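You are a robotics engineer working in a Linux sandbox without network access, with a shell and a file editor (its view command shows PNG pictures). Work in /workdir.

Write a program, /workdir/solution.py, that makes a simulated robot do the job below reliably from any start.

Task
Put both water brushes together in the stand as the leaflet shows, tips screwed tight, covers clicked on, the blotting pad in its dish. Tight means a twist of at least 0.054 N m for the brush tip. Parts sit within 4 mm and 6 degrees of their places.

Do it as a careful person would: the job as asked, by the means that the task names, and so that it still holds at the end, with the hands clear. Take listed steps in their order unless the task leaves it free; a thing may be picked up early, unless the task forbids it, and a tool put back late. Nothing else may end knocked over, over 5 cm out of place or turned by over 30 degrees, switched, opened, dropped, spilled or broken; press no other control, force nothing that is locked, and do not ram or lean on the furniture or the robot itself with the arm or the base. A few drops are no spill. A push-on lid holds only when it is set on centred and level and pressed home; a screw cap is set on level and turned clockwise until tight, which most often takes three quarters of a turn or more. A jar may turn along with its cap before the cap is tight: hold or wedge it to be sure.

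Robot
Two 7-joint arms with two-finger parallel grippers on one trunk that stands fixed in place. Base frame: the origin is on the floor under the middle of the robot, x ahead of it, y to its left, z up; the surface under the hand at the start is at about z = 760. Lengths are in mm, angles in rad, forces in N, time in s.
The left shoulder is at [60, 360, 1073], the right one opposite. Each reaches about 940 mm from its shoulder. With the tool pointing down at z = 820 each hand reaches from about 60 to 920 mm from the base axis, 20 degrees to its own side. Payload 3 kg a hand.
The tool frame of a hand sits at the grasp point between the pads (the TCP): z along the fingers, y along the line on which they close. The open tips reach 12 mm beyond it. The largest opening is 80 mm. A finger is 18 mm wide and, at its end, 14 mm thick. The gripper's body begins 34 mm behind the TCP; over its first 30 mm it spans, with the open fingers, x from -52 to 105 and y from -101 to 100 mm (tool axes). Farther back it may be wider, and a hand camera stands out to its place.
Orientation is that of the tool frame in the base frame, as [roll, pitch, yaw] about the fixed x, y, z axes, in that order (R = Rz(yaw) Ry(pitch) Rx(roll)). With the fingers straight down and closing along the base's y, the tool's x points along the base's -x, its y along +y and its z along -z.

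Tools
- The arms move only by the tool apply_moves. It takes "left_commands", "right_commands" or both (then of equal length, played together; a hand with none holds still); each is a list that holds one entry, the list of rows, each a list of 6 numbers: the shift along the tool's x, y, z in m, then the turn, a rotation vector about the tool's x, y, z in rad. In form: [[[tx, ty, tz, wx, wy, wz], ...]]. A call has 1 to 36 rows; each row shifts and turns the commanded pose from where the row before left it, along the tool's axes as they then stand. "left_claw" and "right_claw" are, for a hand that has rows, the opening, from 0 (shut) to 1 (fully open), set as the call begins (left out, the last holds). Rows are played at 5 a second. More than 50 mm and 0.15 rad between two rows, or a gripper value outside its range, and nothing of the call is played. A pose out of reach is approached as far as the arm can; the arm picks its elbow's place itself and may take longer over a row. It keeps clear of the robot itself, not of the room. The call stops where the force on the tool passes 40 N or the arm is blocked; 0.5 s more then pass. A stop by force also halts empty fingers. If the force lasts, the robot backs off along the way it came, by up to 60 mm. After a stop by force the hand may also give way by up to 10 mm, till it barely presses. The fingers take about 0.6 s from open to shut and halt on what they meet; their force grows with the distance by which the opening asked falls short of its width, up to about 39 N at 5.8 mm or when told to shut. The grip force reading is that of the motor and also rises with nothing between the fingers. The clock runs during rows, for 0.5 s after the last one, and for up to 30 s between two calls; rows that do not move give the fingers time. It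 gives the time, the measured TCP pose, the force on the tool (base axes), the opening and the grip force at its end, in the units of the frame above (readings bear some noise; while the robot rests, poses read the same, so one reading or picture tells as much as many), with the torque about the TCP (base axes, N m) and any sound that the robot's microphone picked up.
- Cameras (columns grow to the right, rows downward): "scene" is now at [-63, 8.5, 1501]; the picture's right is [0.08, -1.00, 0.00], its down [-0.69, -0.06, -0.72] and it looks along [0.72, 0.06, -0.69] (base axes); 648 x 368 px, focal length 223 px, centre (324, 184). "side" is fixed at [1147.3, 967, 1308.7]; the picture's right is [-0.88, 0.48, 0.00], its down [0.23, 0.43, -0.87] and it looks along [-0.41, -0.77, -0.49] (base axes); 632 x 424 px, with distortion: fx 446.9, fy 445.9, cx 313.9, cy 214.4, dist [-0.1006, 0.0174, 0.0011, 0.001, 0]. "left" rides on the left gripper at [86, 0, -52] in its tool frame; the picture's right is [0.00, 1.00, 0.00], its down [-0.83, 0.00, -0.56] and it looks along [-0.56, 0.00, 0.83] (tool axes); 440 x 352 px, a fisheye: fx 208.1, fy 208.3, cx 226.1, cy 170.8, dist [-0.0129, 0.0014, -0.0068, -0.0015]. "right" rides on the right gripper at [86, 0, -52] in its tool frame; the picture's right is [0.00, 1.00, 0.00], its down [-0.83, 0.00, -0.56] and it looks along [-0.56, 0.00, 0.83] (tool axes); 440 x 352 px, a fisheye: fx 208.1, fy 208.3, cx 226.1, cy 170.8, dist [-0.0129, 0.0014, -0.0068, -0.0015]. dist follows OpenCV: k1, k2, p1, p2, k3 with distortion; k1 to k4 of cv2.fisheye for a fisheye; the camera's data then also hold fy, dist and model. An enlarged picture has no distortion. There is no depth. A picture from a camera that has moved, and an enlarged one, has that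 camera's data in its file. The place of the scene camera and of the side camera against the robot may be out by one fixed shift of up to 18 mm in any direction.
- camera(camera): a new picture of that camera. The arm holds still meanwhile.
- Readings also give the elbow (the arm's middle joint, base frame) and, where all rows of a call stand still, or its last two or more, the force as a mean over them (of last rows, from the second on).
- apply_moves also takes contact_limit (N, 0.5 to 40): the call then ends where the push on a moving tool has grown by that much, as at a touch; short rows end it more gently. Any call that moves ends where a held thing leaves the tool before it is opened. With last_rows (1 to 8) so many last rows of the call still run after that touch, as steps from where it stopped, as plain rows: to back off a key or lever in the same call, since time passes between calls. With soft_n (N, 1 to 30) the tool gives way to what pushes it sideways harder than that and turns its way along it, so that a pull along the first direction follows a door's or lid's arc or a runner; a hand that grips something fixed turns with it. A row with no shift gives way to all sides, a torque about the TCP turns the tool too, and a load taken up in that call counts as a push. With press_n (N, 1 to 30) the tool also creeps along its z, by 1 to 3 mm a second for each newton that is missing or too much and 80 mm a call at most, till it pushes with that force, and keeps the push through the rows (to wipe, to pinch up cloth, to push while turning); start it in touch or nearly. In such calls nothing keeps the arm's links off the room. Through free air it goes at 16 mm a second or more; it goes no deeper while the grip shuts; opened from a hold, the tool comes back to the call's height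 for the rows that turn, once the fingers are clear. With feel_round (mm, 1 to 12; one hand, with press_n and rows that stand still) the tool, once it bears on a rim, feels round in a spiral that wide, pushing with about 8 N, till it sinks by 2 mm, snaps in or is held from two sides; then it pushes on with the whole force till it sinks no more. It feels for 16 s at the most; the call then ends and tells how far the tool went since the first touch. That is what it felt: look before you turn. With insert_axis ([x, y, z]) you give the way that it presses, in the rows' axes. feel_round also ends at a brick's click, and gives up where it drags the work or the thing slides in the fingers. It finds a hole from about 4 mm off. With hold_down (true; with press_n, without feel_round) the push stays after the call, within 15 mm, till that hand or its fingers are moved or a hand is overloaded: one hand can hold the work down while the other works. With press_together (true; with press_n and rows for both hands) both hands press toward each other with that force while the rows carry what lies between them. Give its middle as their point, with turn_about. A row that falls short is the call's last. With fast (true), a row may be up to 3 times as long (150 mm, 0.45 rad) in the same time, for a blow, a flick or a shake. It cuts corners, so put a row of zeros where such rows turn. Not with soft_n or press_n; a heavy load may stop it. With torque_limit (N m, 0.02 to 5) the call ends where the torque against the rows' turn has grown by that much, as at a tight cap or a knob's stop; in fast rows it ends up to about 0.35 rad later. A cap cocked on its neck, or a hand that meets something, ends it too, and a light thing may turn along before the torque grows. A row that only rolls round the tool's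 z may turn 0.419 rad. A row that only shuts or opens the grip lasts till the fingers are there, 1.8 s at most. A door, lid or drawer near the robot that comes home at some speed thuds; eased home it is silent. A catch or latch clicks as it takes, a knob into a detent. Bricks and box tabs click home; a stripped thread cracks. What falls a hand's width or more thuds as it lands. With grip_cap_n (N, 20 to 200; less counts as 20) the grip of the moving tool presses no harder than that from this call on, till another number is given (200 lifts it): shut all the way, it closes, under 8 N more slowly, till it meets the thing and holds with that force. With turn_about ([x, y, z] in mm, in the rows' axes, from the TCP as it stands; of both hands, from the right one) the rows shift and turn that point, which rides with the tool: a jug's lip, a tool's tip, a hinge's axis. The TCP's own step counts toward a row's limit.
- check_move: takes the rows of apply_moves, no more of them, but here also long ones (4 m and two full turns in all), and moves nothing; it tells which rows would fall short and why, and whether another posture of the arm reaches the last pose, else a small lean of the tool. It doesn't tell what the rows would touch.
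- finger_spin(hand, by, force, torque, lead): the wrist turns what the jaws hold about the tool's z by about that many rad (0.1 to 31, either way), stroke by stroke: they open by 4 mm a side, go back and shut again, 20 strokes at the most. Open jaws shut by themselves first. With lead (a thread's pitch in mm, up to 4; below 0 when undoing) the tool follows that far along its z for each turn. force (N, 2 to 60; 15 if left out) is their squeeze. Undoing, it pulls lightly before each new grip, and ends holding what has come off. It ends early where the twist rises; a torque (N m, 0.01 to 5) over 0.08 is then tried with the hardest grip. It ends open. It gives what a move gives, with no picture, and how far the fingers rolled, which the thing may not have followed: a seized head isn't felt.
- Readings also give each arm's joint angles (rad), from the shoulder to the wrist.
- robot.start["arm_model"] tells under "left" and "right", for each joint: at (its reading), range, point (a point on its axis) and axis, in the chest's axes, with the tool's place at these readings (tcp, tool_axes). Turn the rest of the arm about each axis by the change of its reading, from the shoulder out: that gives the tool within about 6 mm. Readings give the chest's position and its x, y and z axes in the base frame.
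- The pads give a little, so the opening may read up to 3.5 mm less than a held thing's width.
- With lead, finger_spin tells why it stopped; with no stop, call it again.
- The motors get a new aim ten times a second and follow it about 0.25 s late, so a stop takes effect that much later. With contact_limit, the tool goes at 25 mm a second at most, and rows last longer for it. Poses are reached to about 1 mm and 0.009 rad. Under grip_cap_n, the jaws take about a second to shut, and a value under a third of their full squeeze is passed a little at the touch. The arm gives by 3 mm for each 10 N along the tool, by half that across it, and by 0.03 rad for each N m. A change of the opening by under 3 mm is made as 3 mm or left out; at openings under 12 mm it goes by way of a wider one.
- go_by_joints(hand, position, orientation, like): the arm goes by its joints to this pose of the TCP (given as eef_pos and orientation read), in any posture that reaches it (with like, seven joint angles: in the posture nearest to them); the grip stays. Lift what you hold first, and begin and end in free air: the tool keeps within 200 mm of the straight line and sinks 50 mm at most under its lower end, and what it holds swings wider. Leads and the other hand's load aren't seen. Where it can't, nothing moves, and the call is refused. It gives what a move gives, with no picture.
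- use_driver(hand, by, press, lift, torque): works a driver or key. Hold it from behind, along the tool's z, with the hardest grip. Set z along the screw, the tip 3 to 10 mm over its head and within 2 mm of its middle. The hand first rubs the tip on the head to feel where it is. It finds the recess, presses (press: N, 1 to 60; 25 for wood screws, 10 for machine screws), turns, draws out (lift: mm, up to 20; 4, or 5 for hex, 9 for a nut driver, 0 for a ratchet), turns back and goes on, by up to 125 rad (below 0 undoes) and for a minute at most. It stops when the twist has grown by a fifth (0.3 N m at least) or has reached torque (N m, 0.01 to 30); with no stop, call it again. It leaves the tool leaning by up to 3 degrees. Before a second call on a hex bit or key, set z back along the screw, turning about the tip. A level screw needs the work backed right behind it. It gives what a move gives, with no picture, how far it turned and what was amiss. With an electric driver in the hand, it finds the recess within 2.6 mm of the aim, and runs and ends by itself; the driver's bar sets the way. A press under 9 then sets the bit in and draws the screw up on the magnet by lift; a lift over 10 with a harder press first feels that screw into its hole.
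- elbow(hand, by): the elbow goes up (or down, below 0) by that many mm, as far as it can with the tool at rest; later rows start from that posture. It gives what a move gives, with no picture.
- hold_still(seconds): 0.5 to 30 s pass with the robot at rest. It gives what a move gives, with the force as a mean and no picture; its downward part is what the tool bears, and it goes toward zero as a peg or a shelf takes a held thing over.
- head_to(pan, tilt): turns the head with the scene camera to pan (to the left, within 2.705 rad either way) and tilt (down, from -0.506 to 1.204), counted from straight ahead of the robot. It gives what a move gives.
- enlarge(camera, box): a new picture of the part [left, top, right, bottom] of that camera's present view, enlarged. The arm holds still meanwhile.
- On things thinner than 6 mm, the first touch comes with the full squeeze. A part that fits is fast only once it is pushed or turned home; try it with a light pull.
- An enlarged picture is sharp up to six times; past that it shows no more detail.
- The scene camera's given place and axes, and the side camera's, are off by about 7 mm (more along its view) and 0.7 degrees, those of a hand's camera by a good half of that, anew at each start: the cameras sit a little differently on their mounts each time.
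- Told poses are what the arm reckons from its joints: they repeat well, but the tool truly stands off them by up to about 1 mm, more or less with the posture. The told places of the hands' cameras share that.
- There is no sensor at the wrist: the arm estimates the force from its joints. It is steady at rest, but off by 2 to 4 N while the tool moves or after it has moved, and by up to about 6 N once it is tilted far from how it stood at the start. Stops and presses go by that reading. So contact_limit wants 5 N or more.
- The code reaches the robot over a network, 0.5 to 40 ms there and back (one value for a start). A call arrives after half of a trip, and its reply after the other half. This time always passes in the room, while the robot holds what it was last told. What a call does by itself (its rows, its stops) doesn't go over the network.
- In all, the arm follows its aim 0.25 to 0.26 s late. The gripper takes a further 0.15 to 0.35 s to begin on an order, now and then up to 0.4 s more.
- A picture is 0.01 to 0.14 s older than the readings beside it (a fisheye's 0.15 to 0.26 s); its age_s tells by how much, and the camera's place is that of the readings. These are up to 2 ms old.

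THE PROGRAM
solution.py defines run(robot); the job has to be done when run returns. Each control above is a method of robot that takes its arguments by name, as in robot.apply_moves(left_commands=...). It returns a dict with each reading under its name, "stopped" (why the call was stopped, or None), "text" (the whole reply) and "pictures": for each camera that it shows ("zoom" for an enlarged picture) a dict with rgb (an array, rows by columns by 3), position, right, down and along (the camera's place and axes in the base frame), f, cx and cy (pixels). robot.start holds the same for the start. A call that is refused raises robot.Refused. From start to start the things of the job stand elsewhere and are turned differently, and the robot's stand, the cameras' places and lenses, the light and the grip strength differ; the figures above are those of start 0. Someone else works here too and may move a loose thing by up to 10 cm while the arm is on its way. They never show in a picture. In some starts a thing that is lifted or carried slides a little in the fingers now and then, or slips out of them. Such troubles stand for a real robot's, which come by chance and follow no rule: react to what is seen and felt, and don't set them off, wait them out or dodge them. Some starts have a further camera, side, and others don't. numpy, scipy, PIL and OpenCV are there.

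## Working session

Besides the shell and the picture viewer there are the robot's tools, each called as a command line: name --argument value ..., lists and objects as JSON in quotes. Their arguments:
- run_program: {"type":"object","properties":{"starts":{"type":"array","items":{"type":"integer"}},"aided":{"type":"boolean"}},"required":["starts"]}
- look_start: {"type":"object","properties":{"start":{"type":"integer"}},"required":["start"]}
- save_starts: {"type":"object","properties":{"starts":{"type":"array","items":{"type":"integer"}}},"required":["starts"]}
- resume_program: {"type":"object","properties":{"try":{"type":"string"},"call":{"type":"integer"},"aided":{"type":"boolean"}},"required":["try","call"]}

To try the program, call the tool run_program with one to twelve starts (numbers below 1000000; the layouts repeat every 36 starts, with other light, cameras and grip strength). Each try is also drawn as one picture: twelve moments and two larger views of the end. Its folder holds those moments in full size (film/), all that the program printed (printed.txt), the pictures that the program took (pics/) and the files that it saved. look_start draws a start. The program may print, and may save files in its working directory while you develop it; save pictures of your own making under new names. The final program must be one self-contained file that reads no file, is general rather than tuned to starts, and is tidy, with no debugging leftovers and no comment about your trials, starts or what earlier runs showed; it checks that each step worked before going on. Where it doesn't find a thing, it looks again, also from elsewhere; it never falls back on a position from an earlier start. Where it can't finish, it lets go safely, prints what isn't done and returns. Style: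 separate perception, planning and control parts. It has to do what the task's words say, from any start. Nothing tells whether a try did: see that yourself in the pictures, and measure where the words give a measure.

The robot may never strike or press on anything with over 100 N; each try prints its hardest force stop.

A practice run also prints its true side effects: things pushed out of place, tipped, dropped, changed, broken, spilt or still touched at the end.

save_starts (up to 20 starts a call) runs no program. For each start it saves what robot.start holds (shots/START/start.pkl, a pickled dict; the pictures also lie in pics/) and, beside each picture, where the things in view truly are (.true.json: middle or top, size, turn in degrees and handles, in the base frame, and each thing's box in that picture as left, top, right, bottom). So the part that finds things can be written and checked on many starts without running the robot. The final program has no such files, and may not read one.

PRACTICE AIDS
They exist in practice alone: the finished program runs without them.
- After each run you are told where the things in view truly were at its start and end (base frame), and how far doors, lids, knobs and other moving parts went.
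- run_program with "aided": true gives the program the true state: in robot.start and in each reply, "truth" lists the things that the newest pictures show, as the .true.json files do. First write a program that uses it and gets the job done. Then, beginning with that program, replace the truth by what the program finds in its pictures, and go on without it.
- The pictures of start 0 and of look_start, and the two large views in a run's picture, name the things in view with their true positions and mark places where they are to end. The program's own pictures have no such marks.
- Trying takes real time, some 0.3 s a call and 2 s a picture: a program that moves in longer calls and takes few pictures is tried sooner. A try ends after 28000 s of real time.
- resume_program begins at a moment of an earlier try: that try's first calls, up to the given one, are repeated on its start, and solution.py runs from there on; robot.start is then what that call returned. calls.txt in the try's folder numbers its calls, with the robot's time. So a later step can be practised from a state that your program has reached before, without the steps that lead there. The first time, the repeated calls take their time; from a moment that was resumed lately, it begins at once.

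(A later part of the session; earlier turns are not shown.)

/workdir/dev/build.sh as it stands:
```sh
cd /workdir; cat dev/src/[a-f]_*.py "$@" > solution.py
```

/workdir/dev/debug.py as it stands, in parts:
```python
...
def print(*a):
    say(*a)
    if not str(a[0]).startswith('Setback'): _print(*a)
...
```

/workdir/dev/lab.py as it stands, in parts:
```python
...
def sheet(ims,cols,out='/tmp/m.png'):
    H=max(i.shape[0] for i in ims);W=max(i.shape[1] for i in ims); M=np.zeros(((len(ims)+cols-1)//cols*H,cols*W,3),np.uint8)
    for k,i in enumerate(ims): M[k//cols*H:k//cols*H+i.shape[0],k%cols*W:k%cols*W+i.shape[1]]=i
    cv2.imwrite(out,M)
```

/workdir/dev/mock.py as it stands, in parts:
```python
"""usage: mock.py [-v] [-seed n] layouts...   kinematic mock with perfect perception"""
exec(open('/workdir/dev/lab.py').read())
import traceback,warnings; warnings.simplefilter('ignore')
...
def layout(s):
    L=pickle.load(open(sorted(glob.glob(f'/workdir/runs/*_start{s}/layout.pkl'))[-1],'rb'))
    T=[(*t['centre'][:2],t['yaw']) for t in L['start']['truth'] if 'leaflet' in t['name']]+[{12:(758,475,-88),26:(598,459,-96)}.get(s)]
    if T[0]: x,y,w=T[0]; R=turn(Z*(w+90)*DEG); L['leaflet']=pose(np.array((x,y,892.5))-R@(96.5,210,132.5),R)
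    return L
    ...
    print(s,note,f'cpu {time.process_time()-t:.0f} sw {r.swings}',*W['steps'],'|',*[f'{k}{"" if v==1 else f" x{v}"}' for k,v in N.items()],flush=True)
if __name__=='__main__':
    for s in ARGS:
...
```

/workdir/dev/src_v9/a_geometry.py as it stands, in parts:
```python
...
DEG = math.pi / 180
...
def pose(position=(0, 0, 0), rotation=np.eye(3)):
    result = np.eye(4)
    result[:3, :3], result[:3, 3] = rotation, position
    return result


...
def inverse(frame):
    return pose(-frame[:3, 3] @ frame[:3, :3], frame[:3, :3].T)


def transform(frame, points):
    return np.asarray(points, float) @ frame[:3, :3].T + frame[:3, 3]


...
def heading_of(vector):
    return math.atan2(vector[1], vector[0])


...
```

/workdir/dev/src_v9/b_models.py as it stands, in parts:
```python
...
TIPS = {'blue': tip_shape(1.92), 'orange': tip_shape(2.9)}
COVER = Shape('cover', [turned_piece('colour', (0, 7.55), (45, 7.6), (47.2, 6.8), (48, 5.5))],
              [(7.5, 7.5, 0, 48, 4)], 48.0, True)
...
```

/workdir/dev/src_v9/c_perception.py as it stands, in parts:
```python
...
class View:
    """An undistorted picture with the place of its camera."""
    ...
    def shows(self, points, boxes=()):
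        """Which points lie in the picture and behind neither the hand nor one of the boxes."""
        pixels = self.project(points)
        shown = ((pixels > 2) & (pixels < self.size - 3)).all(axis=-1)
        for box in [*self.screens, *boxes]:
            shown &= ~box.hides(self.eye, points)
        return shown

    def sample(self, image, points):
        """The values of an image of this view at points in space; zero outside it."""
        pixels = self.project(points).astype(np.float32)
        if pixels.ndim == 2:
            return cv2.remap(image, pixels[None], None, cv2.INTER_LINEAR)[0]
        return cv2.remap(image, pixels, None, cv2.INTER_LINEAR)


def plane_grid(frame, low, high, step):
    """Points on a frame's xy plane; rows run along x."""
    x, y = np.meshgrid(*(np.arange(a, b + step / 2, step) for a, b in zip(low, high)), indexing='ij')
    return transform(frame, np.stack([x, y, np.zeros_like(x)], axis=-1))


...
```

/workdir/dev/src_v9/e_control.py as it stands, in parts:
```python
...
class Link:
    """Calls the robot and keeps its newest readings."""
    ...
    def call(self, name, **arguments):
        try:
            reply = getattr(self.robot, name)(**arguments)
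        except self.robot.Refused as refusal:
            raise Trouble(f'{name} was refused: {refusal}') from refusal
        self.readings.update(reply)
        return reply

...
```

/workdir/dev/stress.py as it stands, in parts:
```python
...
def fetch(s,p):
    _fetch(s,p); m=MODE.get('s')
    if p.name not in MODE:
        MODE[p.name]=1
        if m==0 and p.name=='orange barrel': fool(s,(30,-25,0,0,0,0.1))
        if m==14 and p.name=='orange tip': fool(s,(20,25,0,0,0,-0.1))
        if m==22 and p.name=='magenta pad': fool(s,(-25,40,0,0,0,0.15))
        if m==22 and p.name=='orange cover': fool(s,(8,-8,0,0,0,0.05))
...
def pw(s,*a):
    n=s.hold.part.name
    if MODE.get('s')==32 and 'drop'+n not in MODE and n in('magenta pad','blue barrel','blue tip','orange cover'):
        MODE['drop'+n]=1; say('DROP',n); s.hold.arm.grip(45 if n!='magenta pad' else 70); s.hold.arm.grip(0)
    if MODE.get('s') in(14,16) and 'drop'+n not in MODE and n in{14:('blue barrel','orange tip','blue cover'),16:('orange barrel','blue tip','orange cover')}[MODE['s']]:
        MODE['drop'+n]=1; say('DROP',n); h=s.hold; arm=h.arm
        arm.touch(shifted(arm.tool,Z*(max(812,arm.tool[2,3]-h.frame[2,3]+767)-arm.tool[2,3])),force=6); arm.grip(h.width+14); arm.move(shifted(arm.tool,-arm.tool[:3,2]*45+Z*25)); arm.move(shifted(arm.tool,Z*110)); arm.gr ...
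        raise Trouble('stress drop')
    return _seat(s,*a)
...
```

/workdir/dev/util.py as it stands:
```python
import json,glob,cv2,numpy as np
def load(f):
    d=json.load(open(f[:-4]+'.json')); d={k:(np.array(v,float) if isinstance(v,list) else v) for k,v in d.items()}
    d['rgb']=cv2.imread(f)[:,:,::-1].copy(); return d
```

```bash
cd /workdir && cat > /tmp/s137.py <<'E'
exec(open('/workdir/dev/lab.py').read())
LOG,VIEWS=pickle.load(open('runs/043_start137/log.pkl','rb'))
for e in LOG:
    if e['what']=='spot' and e['views'][0]<200:
        print(e['views'],[(k,c,transform(f,Z*24).round(1),round(heading_of(f[:3,2])/DEG)) for k,c,f in e['found'] if k=='cover'])
ims=[]
for f in sorted(glob.glob('runs/043_start137/pics/*.png'))[:34]:
    p=load(f)
    if 'dist' in p and 'zoom' not in f: continue
    v=View(p); c=np.array([585,-180,767.])
    if not v.shows(c[None])[0]: continue
    g=plane_grid(pose(c),(-90,-110),(70,110),0.6); im=v.sample(v.rgb,g).astype(np.uint8)[::-1,::-1,::-1].copy(); cv2.putText(im,f.split('/')[-1],(3,14),0,0.5,(0,255,255),1); ims.append(im)
sheet(ims,3); print(len(ims))
E
python3 /tmp/s137.py; ls runs/043_start137/film; ls runs/043_start137/pics | grep png | head -36 | tr '\n' ' '; grep -n enlarge runs/043_start137/calls.txt | head -24 | cut -d: -f2 | tr '\n' ';'
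```

```text
[112] [('cover', 'blue', array([802.7, 141.3, 773.5]), 68), ('cover', 'orange', array([ 594.1, -176.7,  773.5]), 53)]
[112] []
[115] [('cover', 'blue', array([802.7, 141.3, 773.5]), 68), ('cover', 'orange', array([ 594.1, -176.7,  773.5]), 53)]
[115] []
[194] [('cover', 'blue', array([802.7, 141.3, 773.5]), 68)]
[194] []
6
00_0s.png
01_67s.png
02_145s.png
03_227s.png
04_438s.png
05_670s.png
06_947s.png
07_1329s.png
08_1813s.png
09_2116s.png
10_2470s.png
11_2745s.png
000_left.png 000_right.png 000_scene.png 000_side.png 008_zoom.png 011_zoom.png 018_zoom.png 024_zoom.png 031_zoom.png 049_zoom.png 057_zoom.png 068_zoom.png 074_zoom.png 082_zoom.png 089_zoom.png 1001_zoom.png 1007_zoom.png 1014_zoom.png 1023_zoom.png 1032_zoom.png 1037_zoom.png 1046_zoom.png 1058_zoom.png 1064_zoom.png 1073_zoom.png 107_zoom.png 1084_zoom.png 1094_zoom.png 1102_zoom.png 1110_zoom.png 1118_zoom.png 1129_zoom.png 1138_zoom.png 113_zoom.png 1144_zoom.png 1147_zoom.png 7 8.2 s enlarge;10 10.9 s enlarge;15 16.6 s enlarge;20 22.2 s enlarge;26 28.1 s enlarge;41 44.9 s enlarge;48 51.8 s enlarge;57 64.2 s enlarge;62 69.1 s enlarge;69 76.1 s enlarge;75 82.1 s enlarge;90 98.5 s enlarge;95 104.1 s enlarge;104 114.8 s enlarge;112 125.2 s enlarge;115 130.9 s enlarge;121 140.8 s enlarge;131 152.3 s enlarge;145 172.1 s enlarge;164 198.4 s enlarge;166 199.5 s enlarge;170 203.0 s enlarge;172 204.0 s enlarge;182 218.0 s enlarge;
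```

View /tmp/m.png

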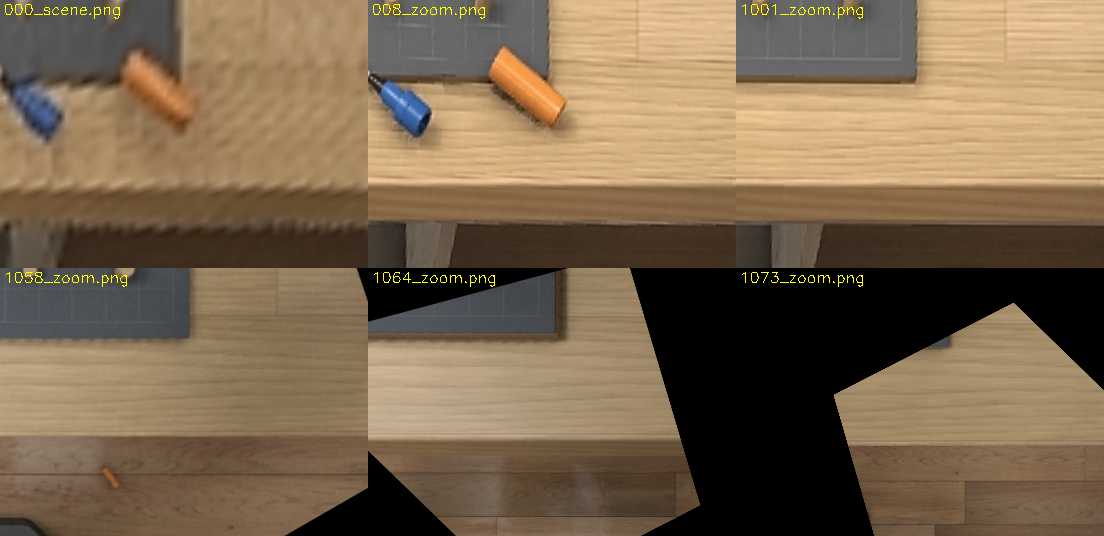

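```bash
cd /workdir && cat > /tmp/x1.py <<'E'

def run(robot):
    link=Link(robot)
    def show(tag):
        r=link.call('camera',camera='side')
        print(tag,r.get('time'),[(t['name'][-6:],t['centre'],t.get('yaw')) for t in r['truth'] if t['name'] in('brush cover','project board','brush stand') and t['centre'][1]<60],link.readings['right_eef_pos'],link.readings['right_wrist_force'])
    show('start')
    for k in range(2): link.call('hold_still',seconds=15); show('still')
    for k in range(6):
        r=link.call('apply_moves',right_commands=[[[0,0,0.0008,0,0,0]]*4],contact_limit=7); show('down '+str(r['stopped'])[:20])
        if r['stopped']: break
    for k in range(3): link.call('hold_still',seconds=1); show('after')
E
sh dev/build.sh /tmp/x1.py; ls -d runs/*_start29 runs/*_start65 2>/dev/null
```

```text
runs/031_start29
```

resume_program --try "043_start137" --call 176 --aided true

```text
start 137: the program ran to its end; ended at 253 s after 23 calls; force stops 0; side effects: wb orange cover on the floor; wb pad is still touched; picture: runs/044_start137/film.png
truly, at the start (base frame, mm): blotting pad middle [627.0, 67.0, 777.0], turned 76.0 degrees; brush barrel middle [740.0, 179.0, 780.0], turned 180.0 degrees; brush barrel middle [740.0, -120.0, 780.0], turned 0.0 degrees; brush tip middle [598.0, -93.0, 768.0], turned 141.0 degrees; brush cover middle [806.0, 140.0, 768.0], turned -19.0 degrees; brush tip middle [657.0, -17.0, 772.0], turned 124.0 degrees; brush cover middle [598.0, -176.0, 770.0], turned -134.0 degrees; water brush leaflet middle [693.0, 546.0, 893.0], turned -84.0 degrees; brush stand middle [730.0, 26.0, 783.0], turned -90.0 degrees; project board middle [700.0, 30.0, 770.0], turned -90.0 degrees; blue card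 middle [885.0, 385.0, 760.0], its own corners [[826.0, 422.0, 760.0], [831.0, 340.0, 760.0], [944.0, 348.0, 760.0], [939.0, 430.0, 760.0]], 100% lying open; water brush middle [864.0, 81.0, 772.0], turned 146.0 degrees
truly, at the end (base frame, mm): blotting pad middle [731.0, -23.0, 785.0], turned -179.0 degrees; brush barrel middle [740.0, 179.0, 780.0], turned -180.0 degrees; brush barrel middle [740.0, -120.0, 780.0], turned 0.0 degrees; brush tip middle [598.0, -93.0, 768.0], turned 141.0 degrees; brush cover middle [806.0, 140.0, 768.0], turned -19.0 degrees; brush tip middle [657.0, -17.0, 772.0], turned 125.0 degrees; brush cover middle [830.0, 80.0, 8.0], turned -66.0 degrees; brush stand middle [730.0, 27.0, 783.0], turned -90.0 degrees; project board middle [700.0, 30.0, 770.0], turned -90.0 degrees; water brush middle [864.0, 81.0, 772.0], turned 146.0 degrees; blank white card middle [867.0, -166.0, 765.0], its own corners [[825.0, -222.0, 765.0], [907.0, -223.0, 765.0], [909.0, -110.0, 765.0], [827.0, -109.0, 765.0]], 100% lying open; brush head middle [920.0, 122.0, 772.0], turned 149.0 degrees; terry cloth middle [994.0, -68.0, 772.0], its own corners [[1006.0, 27.0, 768.0], [979.0, -120.0, 768.0], [981.0, -202.0, 772.0], [955.0, 9.0, 781.0]], 52% lying open; flamingo card middle [969.0, 102.0, 765.0], its own corners [[907.0, 135.0, 765.0], [918.0, 53.0, 765.0], [1030.0, 69.0, 765.0], [1019.0, 150.0, 765.0]], 100% lying open; glass craft mat middle [1000.0, 29.0, 762.0], turned -90.0 degrees; pen cap middle [896.0, 200.0, 771.0], turned -103.0 degrees
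start None [(' cover', [598.0, -176.0, 770.0], -134.0), (' stand', [730.0, 26.0, 783.0], -90.0), (' board', [700.0, 30.0, 770.0], -90.0)] [729.9, -23.1, 810.5] [-1.5, 0.7, -2.0]
still None [(' cover', [598.0, -176.0, 770.0], -134.0), (' stand', [730.0, 26.0, 783.0], -90.0), (' board', [700.0, 30.0, 770.0], -90.0)] [729.9, -23.1, 810.4] [-1.4, 0.7, -1.9]
still None [(' cover', [598.0, -176.0, 770.0], -134.0), (' stand', [730.0, 26.0, 783.0], -90.0), (' board', [700.0, 30.0, 770.0], -90.0)] [729.9, -23.1, 810.4] [-1.3, 0.5, -1.8]
down None None [(' cover', [598.0, -176.0, 770.0], -134.0), (' stand', [730.0, 26.0, 783.0], -90.0), (' board', [700.0, 30.0, 770.0], -90.0)] [729.8, -23.2, 807.3] [-1.8, 0.9, -1.3]
down None None [(' cover', [598.0, -176.0, 770.0], -134.0), (' stand', [730.0, 26.0, 783.0], -90.0), (' board', [700.0, 30.0, 770.0], -90.0)] [729.8, -23.3, 803.7] [-2.1, 0.8, -1.6]
down None None [(' cover', [598.0, -176.0, 770.0], -134.0), (' stand', [730.0, 26.0, 783.0], -90.0), (' board', [700.0, 30.0, 770.0], -90.0)] [729.7, -23.0, 800.6] [-1.3, 0.8, -1.5]
down None None [(' cover', [598.0, -176.0, 770.0], -138.0), (' stand', [730.0, 26.0, 783.0], -90.0), (' board', [700.0, 30.0, 770.0], -90.0)] [730.1, -22.9, 799.2] [-2.6, 0.5, 2.1]
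down None None [(' cover', [538.0, -143.0, 752.0], 99.0), (' stand', [730.0, 26.0, 783.0], -90.0), (' board', [700.0, 30.0, 770.0], -90.0)] [730.6, -22.6, 799.1] [-5.1, -0.6, 7.0]
down None None [(' cover', [850.0, 33.0, 8.0], -66.0), (' stand', [730.0, 26.0, 783.0], -90.0), (' board', [700.0, 30.0, 770.0], -90.0)] [731.0, -22.7, 798.8] [-4.8, -0.9, 11.5]
after None [(' stand', [730.0, 26.0, 783.0], -90.0), (' board', [700.0, 30.0, 770.0], -90.0)] [731.2, -22.5, 798.8] [-3.8, -0.5, 11.1]
after None [(' stand', [730.0, 26.0, 783.0], -90.0), (' board', [700.0, 30.0, 770.0], -90.0)] [731.4, -22.4, 798.8] [-3.2, -0.2, 10.9]
after None [(' stand', [730.0, 27.0, 783.0], -90.0), (' board', [700.0, 30.0, 770.0], -90.0)] [731.4, -22.2, 799.0] [-3.1, -0.2, 11.5]
```

```bash
cd /workdir && cat > /tmp/prec.py <<'E'
import sys,re
src=open('/workdir/dev/mock.py').read().replace("if __name__=='__main__':","if 0:")
exec(src)
for s in range(36):
    L=layout(s)
    for n in('blue cover','orange cover','blue tip','orange tip'):
        sh=COVER if 'cover' in n else TIPS['blue']
        f=inverse(L['stand'])@L['parts'][n]; m=transform(f,sh.middle); M=transform(L['parts'][n],sh.middle)
        d=[]
        for t in sorted(glob.glob('runs/0[2-4]*/trace.txt')):
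            k=int(t.split('start')[1].split('/')[0])
            if k%36!=s: continue
            x=re.findall(r'\[(\d+) \d+s\]  fit (?:trial|measure_lying) '+n+r' \[(.*?)\].* sup ([\d.]+) cov ([\d.]+)',open(t).read())
            if x:
                b=max((y for y in x if y[0]==x[0][0]),key=lambda y:float(y[2])+float(y[3])); d.append((np.array(b[1].split(),float)-M)[:2].round())
        edge=min(m[0]+120,60-m[0],m[1]+245,195-m[1]); tilt=math.asin(f[2,2])/DEG
        mv=[v for v in d if np.linalg.norm(v)>5]
        if mv or ('cover' in n and (abs(tilt)>2 or edge<15)): print(s,n,m[:2].round(),f'z {M[2]:.0f} edge {edge:.0f} hd {heading_of(f[:3,2])/DEG:.0f} tilt {tilt:.0f} runs {len(d)} moved',*mv)
E
python3 /tmp/prec.py
```

```text
0 blue cover [ 17. 212.] z 770 edge -17 hd 49 tilt -8 runs 2 moved
0 orange cover [-110. -119.] z 773 edge 10 hd 127 tilt -0 runs 2 moved
1 blue cover [77. 88.] z 768 edge -17 hd -67 tilt 0 runs 6 moved
1 orange tip [ -18. -174.] z 772 edge 71 hd 61 tilt -9 runs 6 moved [6. 0.]
2 orange cover [ -25. -243.] z 774 edge 2 hd 39 tilt 0 runs 2 moved
3 blue cover [-145.  111.] z 768 edge -25 hd 27 tilt 0 runs 4 moved
5 blue cover [ 72. -13.] z 770 edge -12 hd -129 tilt 9 runs 4 moved
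5 orange cover [ -52. -236.] z 773 edge 9 hd -109 tilt -1 runs 3 moved
6 blue cover [ 46. 121.] z 773 edge 14 hd -126 tilt 0 runs 3 moved
7 blue cover [-110.   60.] z 773 edge 10 hd -153 tilt -0 runs 3 moved
7 orange cover [-112.  -96.] z 774 edge 8 hd -90 tilt 0 runs 3 moved
8 blue cover [-106.   46.] z 774 edge 14 hd 41 tilt 0 runs 2 moved
9 orange cover [ -51. -233.] z 773 edge 12 hd -92 tilt -1 runs 3 moved
10 orange cover [-106.   64.] z 773 edge 14 hd 16 tilt 1 runs 2 moved
11 blue cover [-106.  106.] z 773 edge 14 hd -37 tilt 1 runs 2 moved
12 orange cover [ -54. -293.] z 767 edge -48 hd 53 tilt -0 runs 5 moved
13 blue cover [-165.  -25.] z 768 edge -45 hd -31 tilt 1 runs 5 moved [ 7. 10.] [ 6. 10.] [7. 9.]
15 blue cover [ 72. -51.] z 770 edge -12 hd 59 tilt -8 runs 2 moved
15 orange cover [ -55. -296.] z 768 edge -51 hd -23 tilt 0 runs 2 moved
16 orange cover [  57. -162.] z 773 edge 3 hd 96 tilt -0 runs 4 moved [19.  2.] [27.  1.] [24.  0.]
17 blue cover [-105.  178.] z 773 edge 15 hd 144 tilt -0 runs 3 moved
18 orange cover [-107.  -42.] z 773 edge 13 hd 71 tilt 0 runs 2 moved
19 blue cover [ 71. 176.] z 774 edge -11 hd 10 tilt -2 runs 2 moved
19 orange cover [-115. -195.] z 773 edge 5 hd -173 tilt -1 runs 2 moved
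20 orange cover [  59. -163.] z 773 edge 1 hd 130 tilt 0 runs 2 moved
21 blue cover [63. 45.] z 772 edge -3 hd -152 tilt 13 runs 5 moved
21 orange cover [  55. -147.] z 773 edge 5 hd -80 tilt -0 runs 5 moved
22 orange cover [  10. -300.] z 768 edge -55 hd -138 tilt 0 runs 3 moved
23 blue cover [-142.  167.] z 767 edge -22 hd 70 tilt -0 runs 2 moved
24 blue cover [-125.  151.] z 772 edge -5 hd -176 tilt -15 runs 4 moved
24 orange cover [82.  6.] z 767 edge -22 hd -99 tilt -0 runs 4 moved
25 orange cover [  49. -235.] z 774 edge 10 hd 72 tilt -0 runs 2 moved
26 orange cover [ -48. -259.] z 771 edge -14 hd -113 tilt -10 runs 2 moved
27 orange cover [ -97. -265.] z 767 edge -20 hd 162 tilt 0 runs 3 moved
28 blue cover [ 80. 195.] z 767 edge -20 hd -76 tilt 1 runs 3 moved
29 blue cover [76. 85.] z 768 edge -16 hd -110 tilt -0 runs 2 moved
29 orange cover [-132. -232.] z 771 edge -12 hd -123 tilt -9 runs 2 moved [-69.   2.]
31 blue cover [-13. 209.] z 771 edge -14 hd 108 tilt -10 runs 4 moved
31 orange cover [-111. -147.] z 773 edge 9 hd 0 tilt 0 runs 4 moved
33 blue cover [ 78. 150.] z 767 edge -18 hd 108 tilt 0 runs 2 moved
33 orange cover [ 71. -71.] z 771 edge -11 hd 133 tilt 9 runs 2 moved
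34 blue cover [ 46. 149.] z 774 edge 14 hd 39 tilt 0 runs 2 moved
```

```bash
cd /workdir && sed -n 588,598p runs/043_start119/calls.txt | tr '\n' ';'; cat > /tmp/x1.py <<'E'

def run(robot):
    link=Link(robot)
    def show(tag): print(tag,link.readings['right_eef_pos'],link.readings['right_wrist_force'],link.readings['right_torque'])
    show('start'); print(link.readings['right_joint angles'],link.readings['right_orientation'])
    for k in range(10):
        r=link.call('apply_moves',right_commands=[[[0,0,0.002,0,0,0]]],contact_limit=7); show('down '+str(r['stopped'])[:60])
        if r['stopped'] or r['right_wrist_force'][2]>9: break
    link.call('enlarge',camera='right',box=[130,100,320,290]); link.call('enlarge',camera='scene',box=[224,110,424,250])
E
sh dev/build.sh /tmp/x1.py
```

```text
588 866.5 s go_by_joints;589 867.5 s hold_still;590 867.5 s enlarge;591 868.9 s apply_moves;592 870.0 s apply_moves;593 871.2 s apply_moves;594 872.3 s apply_moves;595 874.5 s apply_moves;596 876.0 s apply_moves;597 878.0 s hold_still;598 879.1 s go_by_joints;
```

resume_program --try "043_start119" --call 593 --aided true

```text
start 119: the program ran to its end; ended at 878 s after 12 calls; force stops 0; side effects: none; picture: runs/045_start119/film.png
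truly, at the start (base frame, mm): blotting pad middle [640.0, 30.0, 777.0], turned -90.0 degrees; brush barrel middle [740.0, 180.0, 780.0], turned 180.0 degrees; brush barrel middle [740.0, -120.0, 780.0], turned 0.0 degrees; brush tip middle [650.0, -54.0, 772.0], turned -162.0 degrees; brush cover middle [624.0, 161.0, 773.0], turned 55.0 degrees; brush tip middle [656.0, -118.0, 772.0], turned -43.0 degrees; brush cover middle [624.0, -15.0, 773.0], turned 71.0 degrees; water brush leaflet middle [693.0, 520.0, 893.0], turned -83.0 degrees; sponge middle [880.0, -325.0, 776.0]; blank white card middle [867.0, -166.0, 765.0], its own corners [[825.0, -222.0, 765.0], [907.0, -223.0, 765.0], [909.0, -110.0, 765.0], [827.0, -109.0, 765.0]], 100% lying open; brush stand middle [730.0, 27.0, 783.0], turned -90.0 degrees; project board middle [700.0, 30.0, 770.0], turned -90.0 degrees
truly, at the end (base frame, mm): blotting pad middle [731.0, -22.0, 785.0], turned -90.0 degrees; brush barrel middle [730.0, 80.0, 821.0], turned 90.0 degrees; brush barrel middle [730.0, 30.0, 821.0], turned 90.0 degrees; brush tip middle [730.0, 80.0, 889.0], turned -152.0 degrees; brush cover middle [624.0, 161.0, 773.0], turned 55.0 degrees; brush tip middle [656.0, -119.0, 772.0], turned -52.0 degrees; brush cover middle [624.0, -15.0, 773.0], turned 71.0 degrees; project board middle [700.0, 30.0, 770.0], turned -90.0 degrees; brush stand middle [730.0, 27.0, 783.0], turned -90.0 degrees; blank white card middle [867.0, -166.0, 765.0], its own corners [[825.0, -222.0, 765.0], [907.0, -223.0, 765.0], [909.0, -110.0, 765.0], [827.0, -109.0, 765.0]], 100% lying open; water brush middle [864.0, 81.0, 772.0], turned 146.0 degrees; sponge middle [880.0, -325.0, 776.0]; terry cloth middle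 [994.0, -68.0, 772.0], its own corners [[1006.0, 27.0, 768.0], [979.0, -119.0, 768.0], [981.0, -202.0, 772.0], [955.0, 9.0, 781.0]], 52% lying open; brush head middle [920.0, 122.0, 772.0], turned 149.0 degrees; glass craft mat middle [1000.0, 29.0, 762.0], turned -90.0 degrees; water brush leaflet middle [693.0, 520.0, 893.0], turned -83.0 degrees
truly, parts that move: embossing folder turns from 0 (shut) to 104 (open) degrees: -0 at the start, -0 to -0 on the way, -0 at the end
start [637.2, -122.3, 802.9] [-0.5, -1.5, -0.4] [0.01, -0.12, -0.08]
[0.351, 0.689, 0.038, 1.759, 0.003, 0.866, -2.855] [3.117, 0.173, 0.091]
down None [637.5, -122.6, 801.4] [-0.7, -1.9, -0.8] [0.01, -0.12, -0.08]
down None [636.5, -122.2, 798.6] [-0.4, -1.5, -1.2] [-0.08, 0.09, -0.06]
down None [636.7, -122.6, 797.4] [-0.1, -2.1, -1.1] [0.05, 0.13, -0.06]
down None [636.3, -122.6, 794.7] [0.3, -1.9, -1.3] [0.14, 0.14, -0.08]
down None [635.3, -122.6, 792.9] [0.3, -1.5, -0.8] [0.06, 0.01, -0.11]
down None [635.3, -123.9, 790.7] [0.0, -1.4, -0.9] [0.06, 0.03, -0.09]
down None [635.4, -123.6, 788.9] [0.3, -1.2, -1.1] [0.05, 0.02, -0.06]
down None [634.6, -123.9, 787.1] [0.0, -0.6, -1.3] [0.01, -0.01, -0.08]
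down None [634.7, -123.8, 785.4] [0.2, -0.3, -1.1] [-0.08, 0.01, -0.03]
down None [633.6, -124.0, 783.2] [0.5, 0.0, 0.1] [-0.11, -0.07, -0.02]
```

```bash
cd /workdir && ls dev dev/src && wc -l dev/src/* && cat dev/build.sh && cat /tmp/edit1.py
```

```text
dev:
base.py
bench_fit.py
brief.sh
build.sh
collect1.py
collect2.py
collect3.py
debug.py
exp.py
kin.py
lab.py
mk.sh
mock.py
mont.py
profile.py
s0.py
show.py
src
src_v1
src_v2
src_v3
src_v4
src_v5
src_v6
src_v7
src_v8
src_v9
stress.py
t1.py
t2.py
truths.pkl
util.py

dev/src:
a_geometry.py
b_models.py
c_perception.py
d_planning.py
e_control.py
f_task.py
   180 dev/src/a_geometry.py
   272 dev/src/b_models.py
   561 dev/src/c_perception.py
   620 dev/src/d_planning.py
   152 dev/src/e_control.py
   921 dev/src/f_task.py
  2706 total
cd /workdir; cat dev/src/[a-f]_*.py "$@" > solution.py
def sub(f,a,b):
    s=open(f).read(); assert s.count(a)==1,(f,a,s.count(a)); open(f,'w').write(s.replace(a,b))
def cut(f,a,b,new):
    s=open(f).read(); i=s.index(a); j=s.index(b,i); open(f,'w').write(s[:i]+new+s[j:])
A,B,C,D,E,F=[f'/workdir/dev/src/{n}.py' for n in('a_geometry','b_models','c_perception','d_planning','e_control','f_task')]
```

```bash
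cd /workdir && cat dev/src/f_task.py | head -420
```

```text
# ======================================================================================
# The job
# ======================================================================================

# The camera's bearing, its lean from upright and the hand's heading in degrees, and the distance.
CALIBRATION_VIEWS = ((0, 20, 0, 330), (0, 45, 0, 150), (60, 25, 80, 190), (0, 8, 170, 160), (-60, 25, -80, 260))

# In N m: the 0.054 that makes a tip tight, with a margin for the error of the wrist's reading.
TIGHTENING_TWIST = 0.09

# In N: the limits of the squeeze for picking things up, and for pushing them into their seats.
GENTLE_GRIP, FULL_GRIP = 20, 200


def slanting(bearing, lean):
    """The direction of a look from a bearing that leans from straight down."""
    return -level(bearing) * math.sin(lean) - Z * math.cos(lean)


@dataclass
class Hold:
    """A part in a hand, with its pose in the tool frame."""
    arm: Arm
    part: Part
    offset: np.ndarray
    width: float

    @property
    def frame(self):
        return self.arm.tool @ self.offset

    def points(self):
        return transform(self.offset, self.part.shape.skin())

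    def lost(self):
        return self.arm.opening < self.width - 5.5

    def askew(self):
        return self.arm.opening > self.width + 2


class Bench:
    """What is known of the bench, and the ways to look at it and to move over it."""

    ARM_SPACING = 15.0

    def __init__(self, robot):
        self.link = Link(robot)
        self.arms = [Arm(self.link, side) for side in ('left', 'right')]
        self.chains = [arm.planner.chain for arm in self.arms]
        self.stand = self.board = self.leaflet = self.hold = None
        self.tried_grasps, self.tried_views, self.tried_places = [], [], []
        self.head_shift, self.head_balance = np.zeros(3), None
        self.parts = [Part(PAD, 'magenta'), *(Part(BARREL, colour) for colour in HOLES),
                      *(Part(TIPS[colour], colour) for colour in HOLES), *(Part(COVER, colour) for colour in HOLES)]

    def part(self, colour, kind):
        return next(part for part in self.parts if (part.colour, part.kind) == (colour, kind))

    def others(self, *without):
        """The parts that are known to lie or stand somewhere."""
        held = self.hold.part if self.hold else None
        return [part for part in self.parts if part.frame is not None and part is not held and part not in without]

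    def below(self, part):
        """The parts in the stand on which a part goes."""
        return [other for other in self.others(part) if other.seated and other.colour == part.colour]

    def screens(self, *without):
        """The things that may hide a part."""
        boxes = stand_boxes(self.stand) + leaflet_boxes(self.leaflet)
        return boxes + [box for part in self.others(*without) for box in part.shape.boxes(part.frame)]

    def boxes(self, *without):
        """Everything that the arms have to keep clear of."""
        if self.leaflet is None:
            return [Box.spanning(np.eye(4), (400, -900, 0), (1400, 900, TABLE_HEIGHT + 200))]
        return bench_boxes(self.board) + self.screens(*without)

    def other(self, arm):
        return self.arms[arm is self.arms[0]]

    def arms_near(self, point):
        return sorted(self.arms, key=lambda arm: np.linalg.norm(arm.planner.chain.shoulder - point))

    # Moving

    def surroundings(self, arm):
        """Everything that an arm has to keep clear of, the other arm and its load included."""
        other = self.other(arm)
        boxes = other.boxes()
        if self.hold and self.hold.arm is other:
            boxes += self.hold.part.shape.boxes(self.hold.frame)
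        return self.boxes() + [box.grown(self.ARM_SPACING) for box in boxes]

    def travel(self, arm, postures, goal=None, alone=True):
        """Swings an arm to the first of some postures to which there is a clear way; tells whether it could."""
        if alone:
            self.rest(self.other(arm))
        load = self.hold.points() if self.hold and self.hold.arm is arm else None
        boxes = self.surroundings(arm)
        for joints in postures:
            for direct in (True, False):
                route = arm.planner.route(arm.joints, joints, arm.opening, load, boxes, direct)
                if route is None:
                    break
                *steps, _ = arm.planner.steps([arm.joints, *route])
                if all(arm.swing(step) for step in steps) and arm.swing(joints, goal):
                    return True
        return False

    def go(self, arm, postures, goal=None, alone=True):
        if not self.travel(arm, postures, goal, alone):
            raise Trouble(f'the {arm.side} arm has no clear way')

    def rest(self, *arms):
        """Takes arms out of the way, in the order in which they can pass each other."""
        arms = [arm for arm in arms if np.abs(arm.joints - arm.planner.rest).max() > 0.3]
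        for arm in [arm for arm in arms if not self.travel(arm, [arm.planner.rest], alone=False)]:
            self.go(arm, [arm.planner.rest], alone=False)

    def aim_camera(self, arm, target, direction, distances, heading=None, without=(), beside=None):
        """Brings a hand's camera to where it sees a target along a direction; tells whether it could.

        With a heading, the camera's side of the hand points as nearly that way as it can.
        With beside, the boxes that the other arm is going to fill, that arm stays where it is.
        """
        alone, screens = beside is None, self.screens(*without)
        boxes = self.boxes() if alone else self.surroundings(arm) + [box.grown(self.ARM_SPACING) for box in beside]
        for distance in distances:
            if any(box.hides(target - direction * distance, target[None] + Z)[0] for box in screens):
                continue
            options = []
            for goal in viewing_poses(arm.mount, target, direction, distance):
                if goal[2, 2] < -0.45 and arm.planner.hand_gap(goal, FULL_OPENING, boxes) > 18:
                    astray = 0 if heading is None else 4 * angle_between(goal[:3, 0] * (1, 1, 0), level(heading))
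                    options += [(cost + astray, joints, goal)
                                for cost, joints in arm.planner.postures(goal, boxes, arm.joints)[:1]]
            options.sort(key=lambda option: option[0])
            if any(self.travel(arm, [joints], goal, alone) for _, joints, goal in options[:3]):
                return True
        return False

    # Looking

    def head_view(self, target, width):
        """An enlarged picture from the head, this many mm wide at the target."""
        self.rest(*self.arms)
        lens = self.link.robot.start['pictures']['scene']
        offset = target - lens['position']
        self.link.call('head_to', pan=heading_of(offset), tilt=math.atan2(-offset[2], np.linalg.norm(offset[:2])))
        self.link.call('hold_still', seconds=0.5)
        size = np.array(lens['rgb'].shape[1::-1])
        half = np.minimum(size / size[0] * lens['f'] * width / 2 / np.linalg.norm(offset), size / 2)
        box = [int(value) for value in (*(size / 2 - half), *(size / 2 + half))]
        view = View(self.link.call('enlarge', camera='scene', box=box)['pictures']['zoom'], balance=self.head_balance)
        view.frame = shifted(view.frame, self.head_shift)
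        return view

    def get_bearings(self):
        """Finds the stand and the leaflet with the head, then measures the stand with each hand."""
        for x, y in ((700, 0), (700, 250), (700, -250), (500, 0)):
            around = pose((x, y, TABLE_HEIGHT + STAND_TO_TABLE))
            view = self.head_view(around[:3, 3], 800)
            score, seen = spot_stand(view, around, 260)
            if score > 0.65:
                break
        else:
            raise Trouble('the stand was not found')
        self.stand = self.board = seen
        self.head_balance = white_balance([view], seen)
        self.leaflet = spot_leaflet(self.head_view(transform(seen, (-40, 260, 40)), 750), seen)
        for arm in self.arms:
            self.calibrate(arm)
        self.head_shift = self.stand[:3, 3] - seen[:3, 3]
        self.leaflet = shifted(self.leaflet, self.head_shift)
        self.measure_leaflet()

    def measure_leaflet(self):
        """Looks at the leaflet's right end from before and from behind its sheet."""
        arm, views = self.arms[1], []
        for bearings in ((-135, -150, -115), (-60, -75, -90)):
            target = transform(self.leaflet, (80, -12, 70))
            if any(self.aim_camera(arm, target, slanting(bearing * DEG, 42 * DEG), (300, 360)) for bearing in bearings):
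                views.append(arm.look(transform(self.leaflet, corners((-15, -15, 0), (205, 15, 200)))))
        fit = fit_leaflet(views, self.leaflet)
        if fit.support > 0.55:
            self.leaflet = fit.frame

    def calibrate(self, arm):
        """Looks at the stand from several sides, to learn where it is and how the hand's camera sits."""
        home = heading_of(arm.planner.chain.shoulder - self.stand[:3, 3])
        for further in (0, 40):
            views, guess = [], self.stand
            for side, lean, heading, distance in CALIBRATION_VIEWS:
                if self.aim_camera(arm, transform(guess, (0, -20, 0)), slanting(home + side * DEG, lean * DEG),
                                   distance + further + np.array([0, 40]), home + heading * DEG):
                    margin = 8 if views else 30
                    views.append(arm.look(transform(guess, corners((-36 - margin, -100 - margin, -5),
                                                                   (36 + margin, 50 + margin, 0)))))
                    score, seen = spot_stand(views[0], self.stand, 40)
                    guess = seen if score > 0.6 else guess
            fit = fit_mount(views, guess)
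            if fit.support > 0.6:
                self.stand = self.board = fit.frame
                arm.correction, arm.balance = arm.correction @ fit.correction, white_balance(views, fit.frame)
                return
        raise Trouble(f'the {arm.side} camera did not find the stand')

    def follow_stand(self, frame, tolerance):
        """Takes a new pose of the stand down if it has been moved; tells whether it has."""
        distance, angle = difference(frame, self.stand)
        if distance < tolerance and angle < tolerance * 0.7 * DEG:
            return False
        self.stand = frame
        for part in self.parts:
            if part.seated:
                part.frame = place_of(part, frame)
        return True

    def see_stand(self, view, guess, reaches):
        """Fits the stand's edges in a view, as far as the seated parts do not hide them."""
        seated = [box for part in self.parts if part.seated for box in part.shape.boxes(place_of(part, guess))]
        return fit_stand([view], guess, seated, spread=(3, 3, 0, 0, 0, 0.04), reaches=reaches)

    def track_stand(self, view):
        """Looks for the stand all over a view; tells whether it has been moved."""
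        score, seen = spot_stand(view, self.stand, 130)
        if score < 0.5:
            return False
        fit = self.see_stand(view, seen, (5, 3, 2))
        return fit.support > 0.55 and self.follow_stand(fit.frame, 5)

    def note(self, view, parts, low, high):
        """Takes down where a wide view shows loose parts, if that is not where they were."""
        known = [part for part in self.others(*parts) if part.seated or part.sure] + labels(self.stand)
        found = spot_parts(view, parts, self.board @ pose(-Z * STAND_TO_BOARD), low, high, known,
                           stand_boxes(self.stand) + leaflet_boxes(self.leaflet))
        known += [Part(part.shape, part.colour, frame) for part, frame in found.items()]
        missing = [part for part in parts if part not in found]
        found |= spot_parts(view, missing, self.stand, (-150, -150), (70, 90), known, [])
        for part, frame in found.items():
            if not in_line(view, part, frame):
                part.frame, part.sure = frame, False

    def survey(self):
        """Looks over the bench with the head."""
        view = self.head_view(transform(self.board, (-10, -30, -STAND_TO_BOARD)), 800)
        self.track_stand(view)
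        self.note(view, [part for part in self.parts if not part.seated], (-200, -410), (220, 340))

    def search(self, part):
        """Looks for a part from above with the hands, first near the stand and then further out."""
        for x, y in ((20, -20), (20, 130), (20, -190), (-100, 60), (-100, -140), (160, 60), (160, -140),
                     (0, -380), (170, 260), (170, -360), (300, 0), (0, -560)):
            target = transform(self.board, (x, y, 0))
            for arm in self.arms_near(target):
                home = heading_of(arm.planner.chain.shoulder - target)
                slants = [slanting(home, lean * DEG) for lean in (5, 25, 45)]
                if any(self.aim_camera(arm, target, slant, (260, 330), home) for slant in slants):
                    view = arm.look(target + corners((-120, -120, -35), (120, 120, -35)))
                    loose = [other for other in self.parts if other.colour == part.colour and not other.seated]
                    self.note(view, [other for other in loose if other is part or not other.sure],
                              (x - 170, y - 170), (x + 170, y + 170))
                    break
            if part.frame is not None and self.inspect(part):
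                return
        raise Trouble(f'the {part.name} was not found')

    def inspect(self, part):
        """Measures a loose part from two sides; forgets its place if it is not there."""
        axis = heading_of(part.frame[:3, 0 if part.shape is PAD else 2])
        views = []
        for arm in self.arms_near(part.hub):
            home = heading_of(arm.planner.chain.shoulder - part.hub)
            slants = [slanting(axis + bearing * DEG, lean * DEG) for lean in (32, 16)
                      for bearing in (40, -40, 140, -140, 0, 180)]
            slants += [slanting(home, lean * DEG) for lean in (5, 25, 45)]
            while slants and len(views) < 2:
                taken = [unit(part.hub - view.eye) for view in views]
                slants = [slant for slant in slants if all(angle_between(slant, other) > 25 * DEG for other in taken)]
                slants.sort(key=lambda slant: sum(slant @ other for other in taken) if taken
                            else slant @ level(home) + 2 * abs(slant[2] + 0.85))
                if slants and self.aim_camera(arm, part.hub, slants.pop(0), (190, 250, 320), without=[part]):
                    views.append(arm.look(part.extent(12 if part.sure else 24)))
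            if views:
                break
        others = [other for other in self.others(part) if other.sure or np.linalg.norm(other.hub - part.hub) > 15]
        screens = [box for other in others if other.sure for box in other.shape.boxes(other.frame)]
        part.frame = measure_loose(views, part, others, stand_boxes(self.stand) + leaflet_boxes(self.leaflet) + screens)
        part.sure = part.frame is not None
        if part.sure:
            to_eyes = np.mean([view.eye for view in views], axis=0) - part.hub
            sunk = max(0, lowest_hub(part, self.board) - part.hub[2])
            part.frame = shifted(part.frame, to_eyes * sunk / to_eyes[2])
        return part.sure

    def locate(self, part):
        """Finds out exactly where a loose part and its neighbours are now."""
        at_dish = part.shape is PAD and part.sure and stand_boxes(self.stand)[1].distance(part.hub) < 20
        if at_dish and self.inspect(part):
            return
        for _ in range(2):
            self.survey()
            if part.frame is not None and self.inspect(part):
                break
        else:
            self.search(part)
        for other in self.others(part):
            if not other.sure and np.linalg.norm(other.hub - part.hub) < 45 + other.shape.length / 2:
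                rough = other.frame
                if not self.inspect(other):
                    other.frame = rough

    def misplaced(self, arm, parts):
        """Which seated parts a hand's camera does not see in their places, each with its pose if it shows."""
        outline = transform(self.stand, corners((-42, -115, -16), (42, 58, 0)))
        view = arm.look(np.vstack([outline, *(part.extent(6) for part in parts)]))
        view.screens += hand_boxes(self.other(arm).tool, self.other(arm).opening)
        stand = self.see_stand(view, self.stand, (12, 8, 5, 3, 2))
        if stand.support < 0.8 and self.track_stand(view):
            stand = self.see_stand(view, self.stand, (3, 2))
        if stand.support < 0.45:
            return dict.fromkeys(parts)
        self.follow_stand(stand.frame, 2.5)
        wrong = {}
        for part in parts:
            place, below = place_of(part, stand.frame), self.below(part)
            spread = (2, 2, 2, 0.08, 0.08, 0.04) if part.shape is PAD else (0.8, 0.8, 2, 0.02, 0.02, 0)
            fit = fit_part([view], part, place, spread, below + labels(self.stand), self.screens(part, *below))
            distance = np.linalg.norm(transform(fit.frame, part.shape.middle) - transform(place, part.shape.middle))
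            if not fit.credible or distance > 3.5 or angle_between(fit.frame[:3, 2], Z) > 6 * DEG:
                wrong[part] = fit.frame if fit.credible else None
        return wrong

    def confirm(self, parts, watcher=None):
        """Makes sure that parts sit in their places; those that no look shows there count as loose again."""
        wrong = self.misplaced(watcher, parts) if watcher else dict.fromkeys(parts)
        for bearing in (165, 215, 125):
            if not wrong:
                return
            target = transform(self.stand, (0, -20, 40))
            slants = [slanting(heading_of(self.stand[:3, 0]) + bearing * DEG, lean * DEG) for lean in (45, 30)]
            for arm, slant in itertools.product(self.arms_near(target - 100 * slants[0]), slants):
                if self.aim_camera(arm, target, slant, (270, 340), without=self.parts):
                    wrong = self.misplaced(arm, list(wrong))
                    break
        for part, frame in wrong.items():
            if frame is None or part.shape is PAD:
                part.frame, part.sure, part.seated = frame, frame is not None, False
            part.fastened = False
        if wrong:
            raise Trouble(f'the {next(iter(wrong)).name} is not in its place')

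    def post_watcher(self, mouth, outlook, above):
        """Brings the free hand's camera to where it sees the seat, and the held part above it, from the side."""
        hold = self.hold
        watcher, part = self.other(hold.arm), hold.part
        below = self.below(part)
        drops = {'tip': (0, 10, 20, 30), 'cover': (25, 35, 45, 55)}.get(part.kind, (-1,))
        seat = mouth + np.vstack([section(10, 10, -drop, count=6) for drop in drops])
        ends = np.vstack([section(10, 10, height, count=6) for height in (0, part.shape.length)])
        sights = [(marks, self.screens(*below) + hand_boxes(tool, hold.width)[:1])
                  for marks, tool in ((seat, outlook), (transform(above @ hold.offset, ends), above))]
        target = (mouth + 2 * sights[1][0].mean(axis=0)) / 3
        home = heading_of(watcher.planner.chain.shoulder - target)
        options = []
        for bearing, lean in itertools.product(np.arange(0, 360, 15) * DEG, (62 * DEG, 50 * DEG, 38 * DEG)):
            direction = slanting(bearing, lean)
            across = abs(direction @ hold.arm.tool[:3, 1])
            hidden = max(np.any([box.hides(target - 250 * direction, marks) for box in screens], axis=0).mean()
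                         for marks, screens in sights)
            if across > 0.45 and hidden < 0.55:
                tries = sum(other is part and angle_between(direction, tried) < 20 * DEG
                            for other, tried in self.tried_views)
                options.append((3 * hidden - across - 0.3 * math.cos(bearing - home) + 0.6 * tries, direction))
        options.sort(key=lambda option: option[0])
        reserved = [Box(shifted(box.frame, (above - outlook)[:3, 3] * share), box.half, box.rounding)
                    for box in hold.arm.boxes() for share in (Z, 1)]
        for _, direction in options[:16]:
            if self.aim_camera(watcher, target, direction, (230, 300), without=below, beside=reserved):
                self.tried_views.append((part, direction))
                return watcher
        return None

    def look_in_hand(self, views):
        """Measures how the held part sits in the fingers."""
        hold, tool = self.hold, self.hold.arm.tool
        part, guess = hold.part, hold.frame
        if part.shape is PAD:
            guess = max((guess @ symmetry for symmetry in symmetries(PAD)),
                        key=lambda frame: frame[:3, 1] @ tool[:3, 1] - frame[:3, 2] @ tool[:3, 2])
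            spread = (3, 0.6, 3, 0.01, 0.1, 0.01)
        else:
            if part.shape.round:
                guess = pose(guess[:3, 3], axes(guess[:3, 2], np.cross(tool[:3, 1], guess[:3, 2])))
            spread = np.array([2.5, 0.6, 4, 0.01, 0.1, 0])
            if abs(guess[:3, 1] @ tool[:3, 1]) < 0.5:
                spread = spread[[1, 0, 2, 4, 3, 5]]
        pivot = Z * transform(inverse(guess), tool[:3, 3])[2]
        fit = fit_part(views, part, guess, spread, self.others() + labels(self.stand), pivot=pivot)
        if not fit.credible:
            raise Trouble(f'the {part.name} cannot be made out in the fingers')
        hold.offset = nearest_twin(inverse(tool) @ fit.frame, hold.offset, part.shape)


@dataclass
class Reach:
    """How an arm gets to a grasp: the shifts from it on the way in, and the postures at the first of them.

    With a push, the fingers do not close but move the part that far.
    """
    arm: Arm
    grasp: Grasp
    way: list
    postures: list
    cost: float
    push: np.ndarray = None
```

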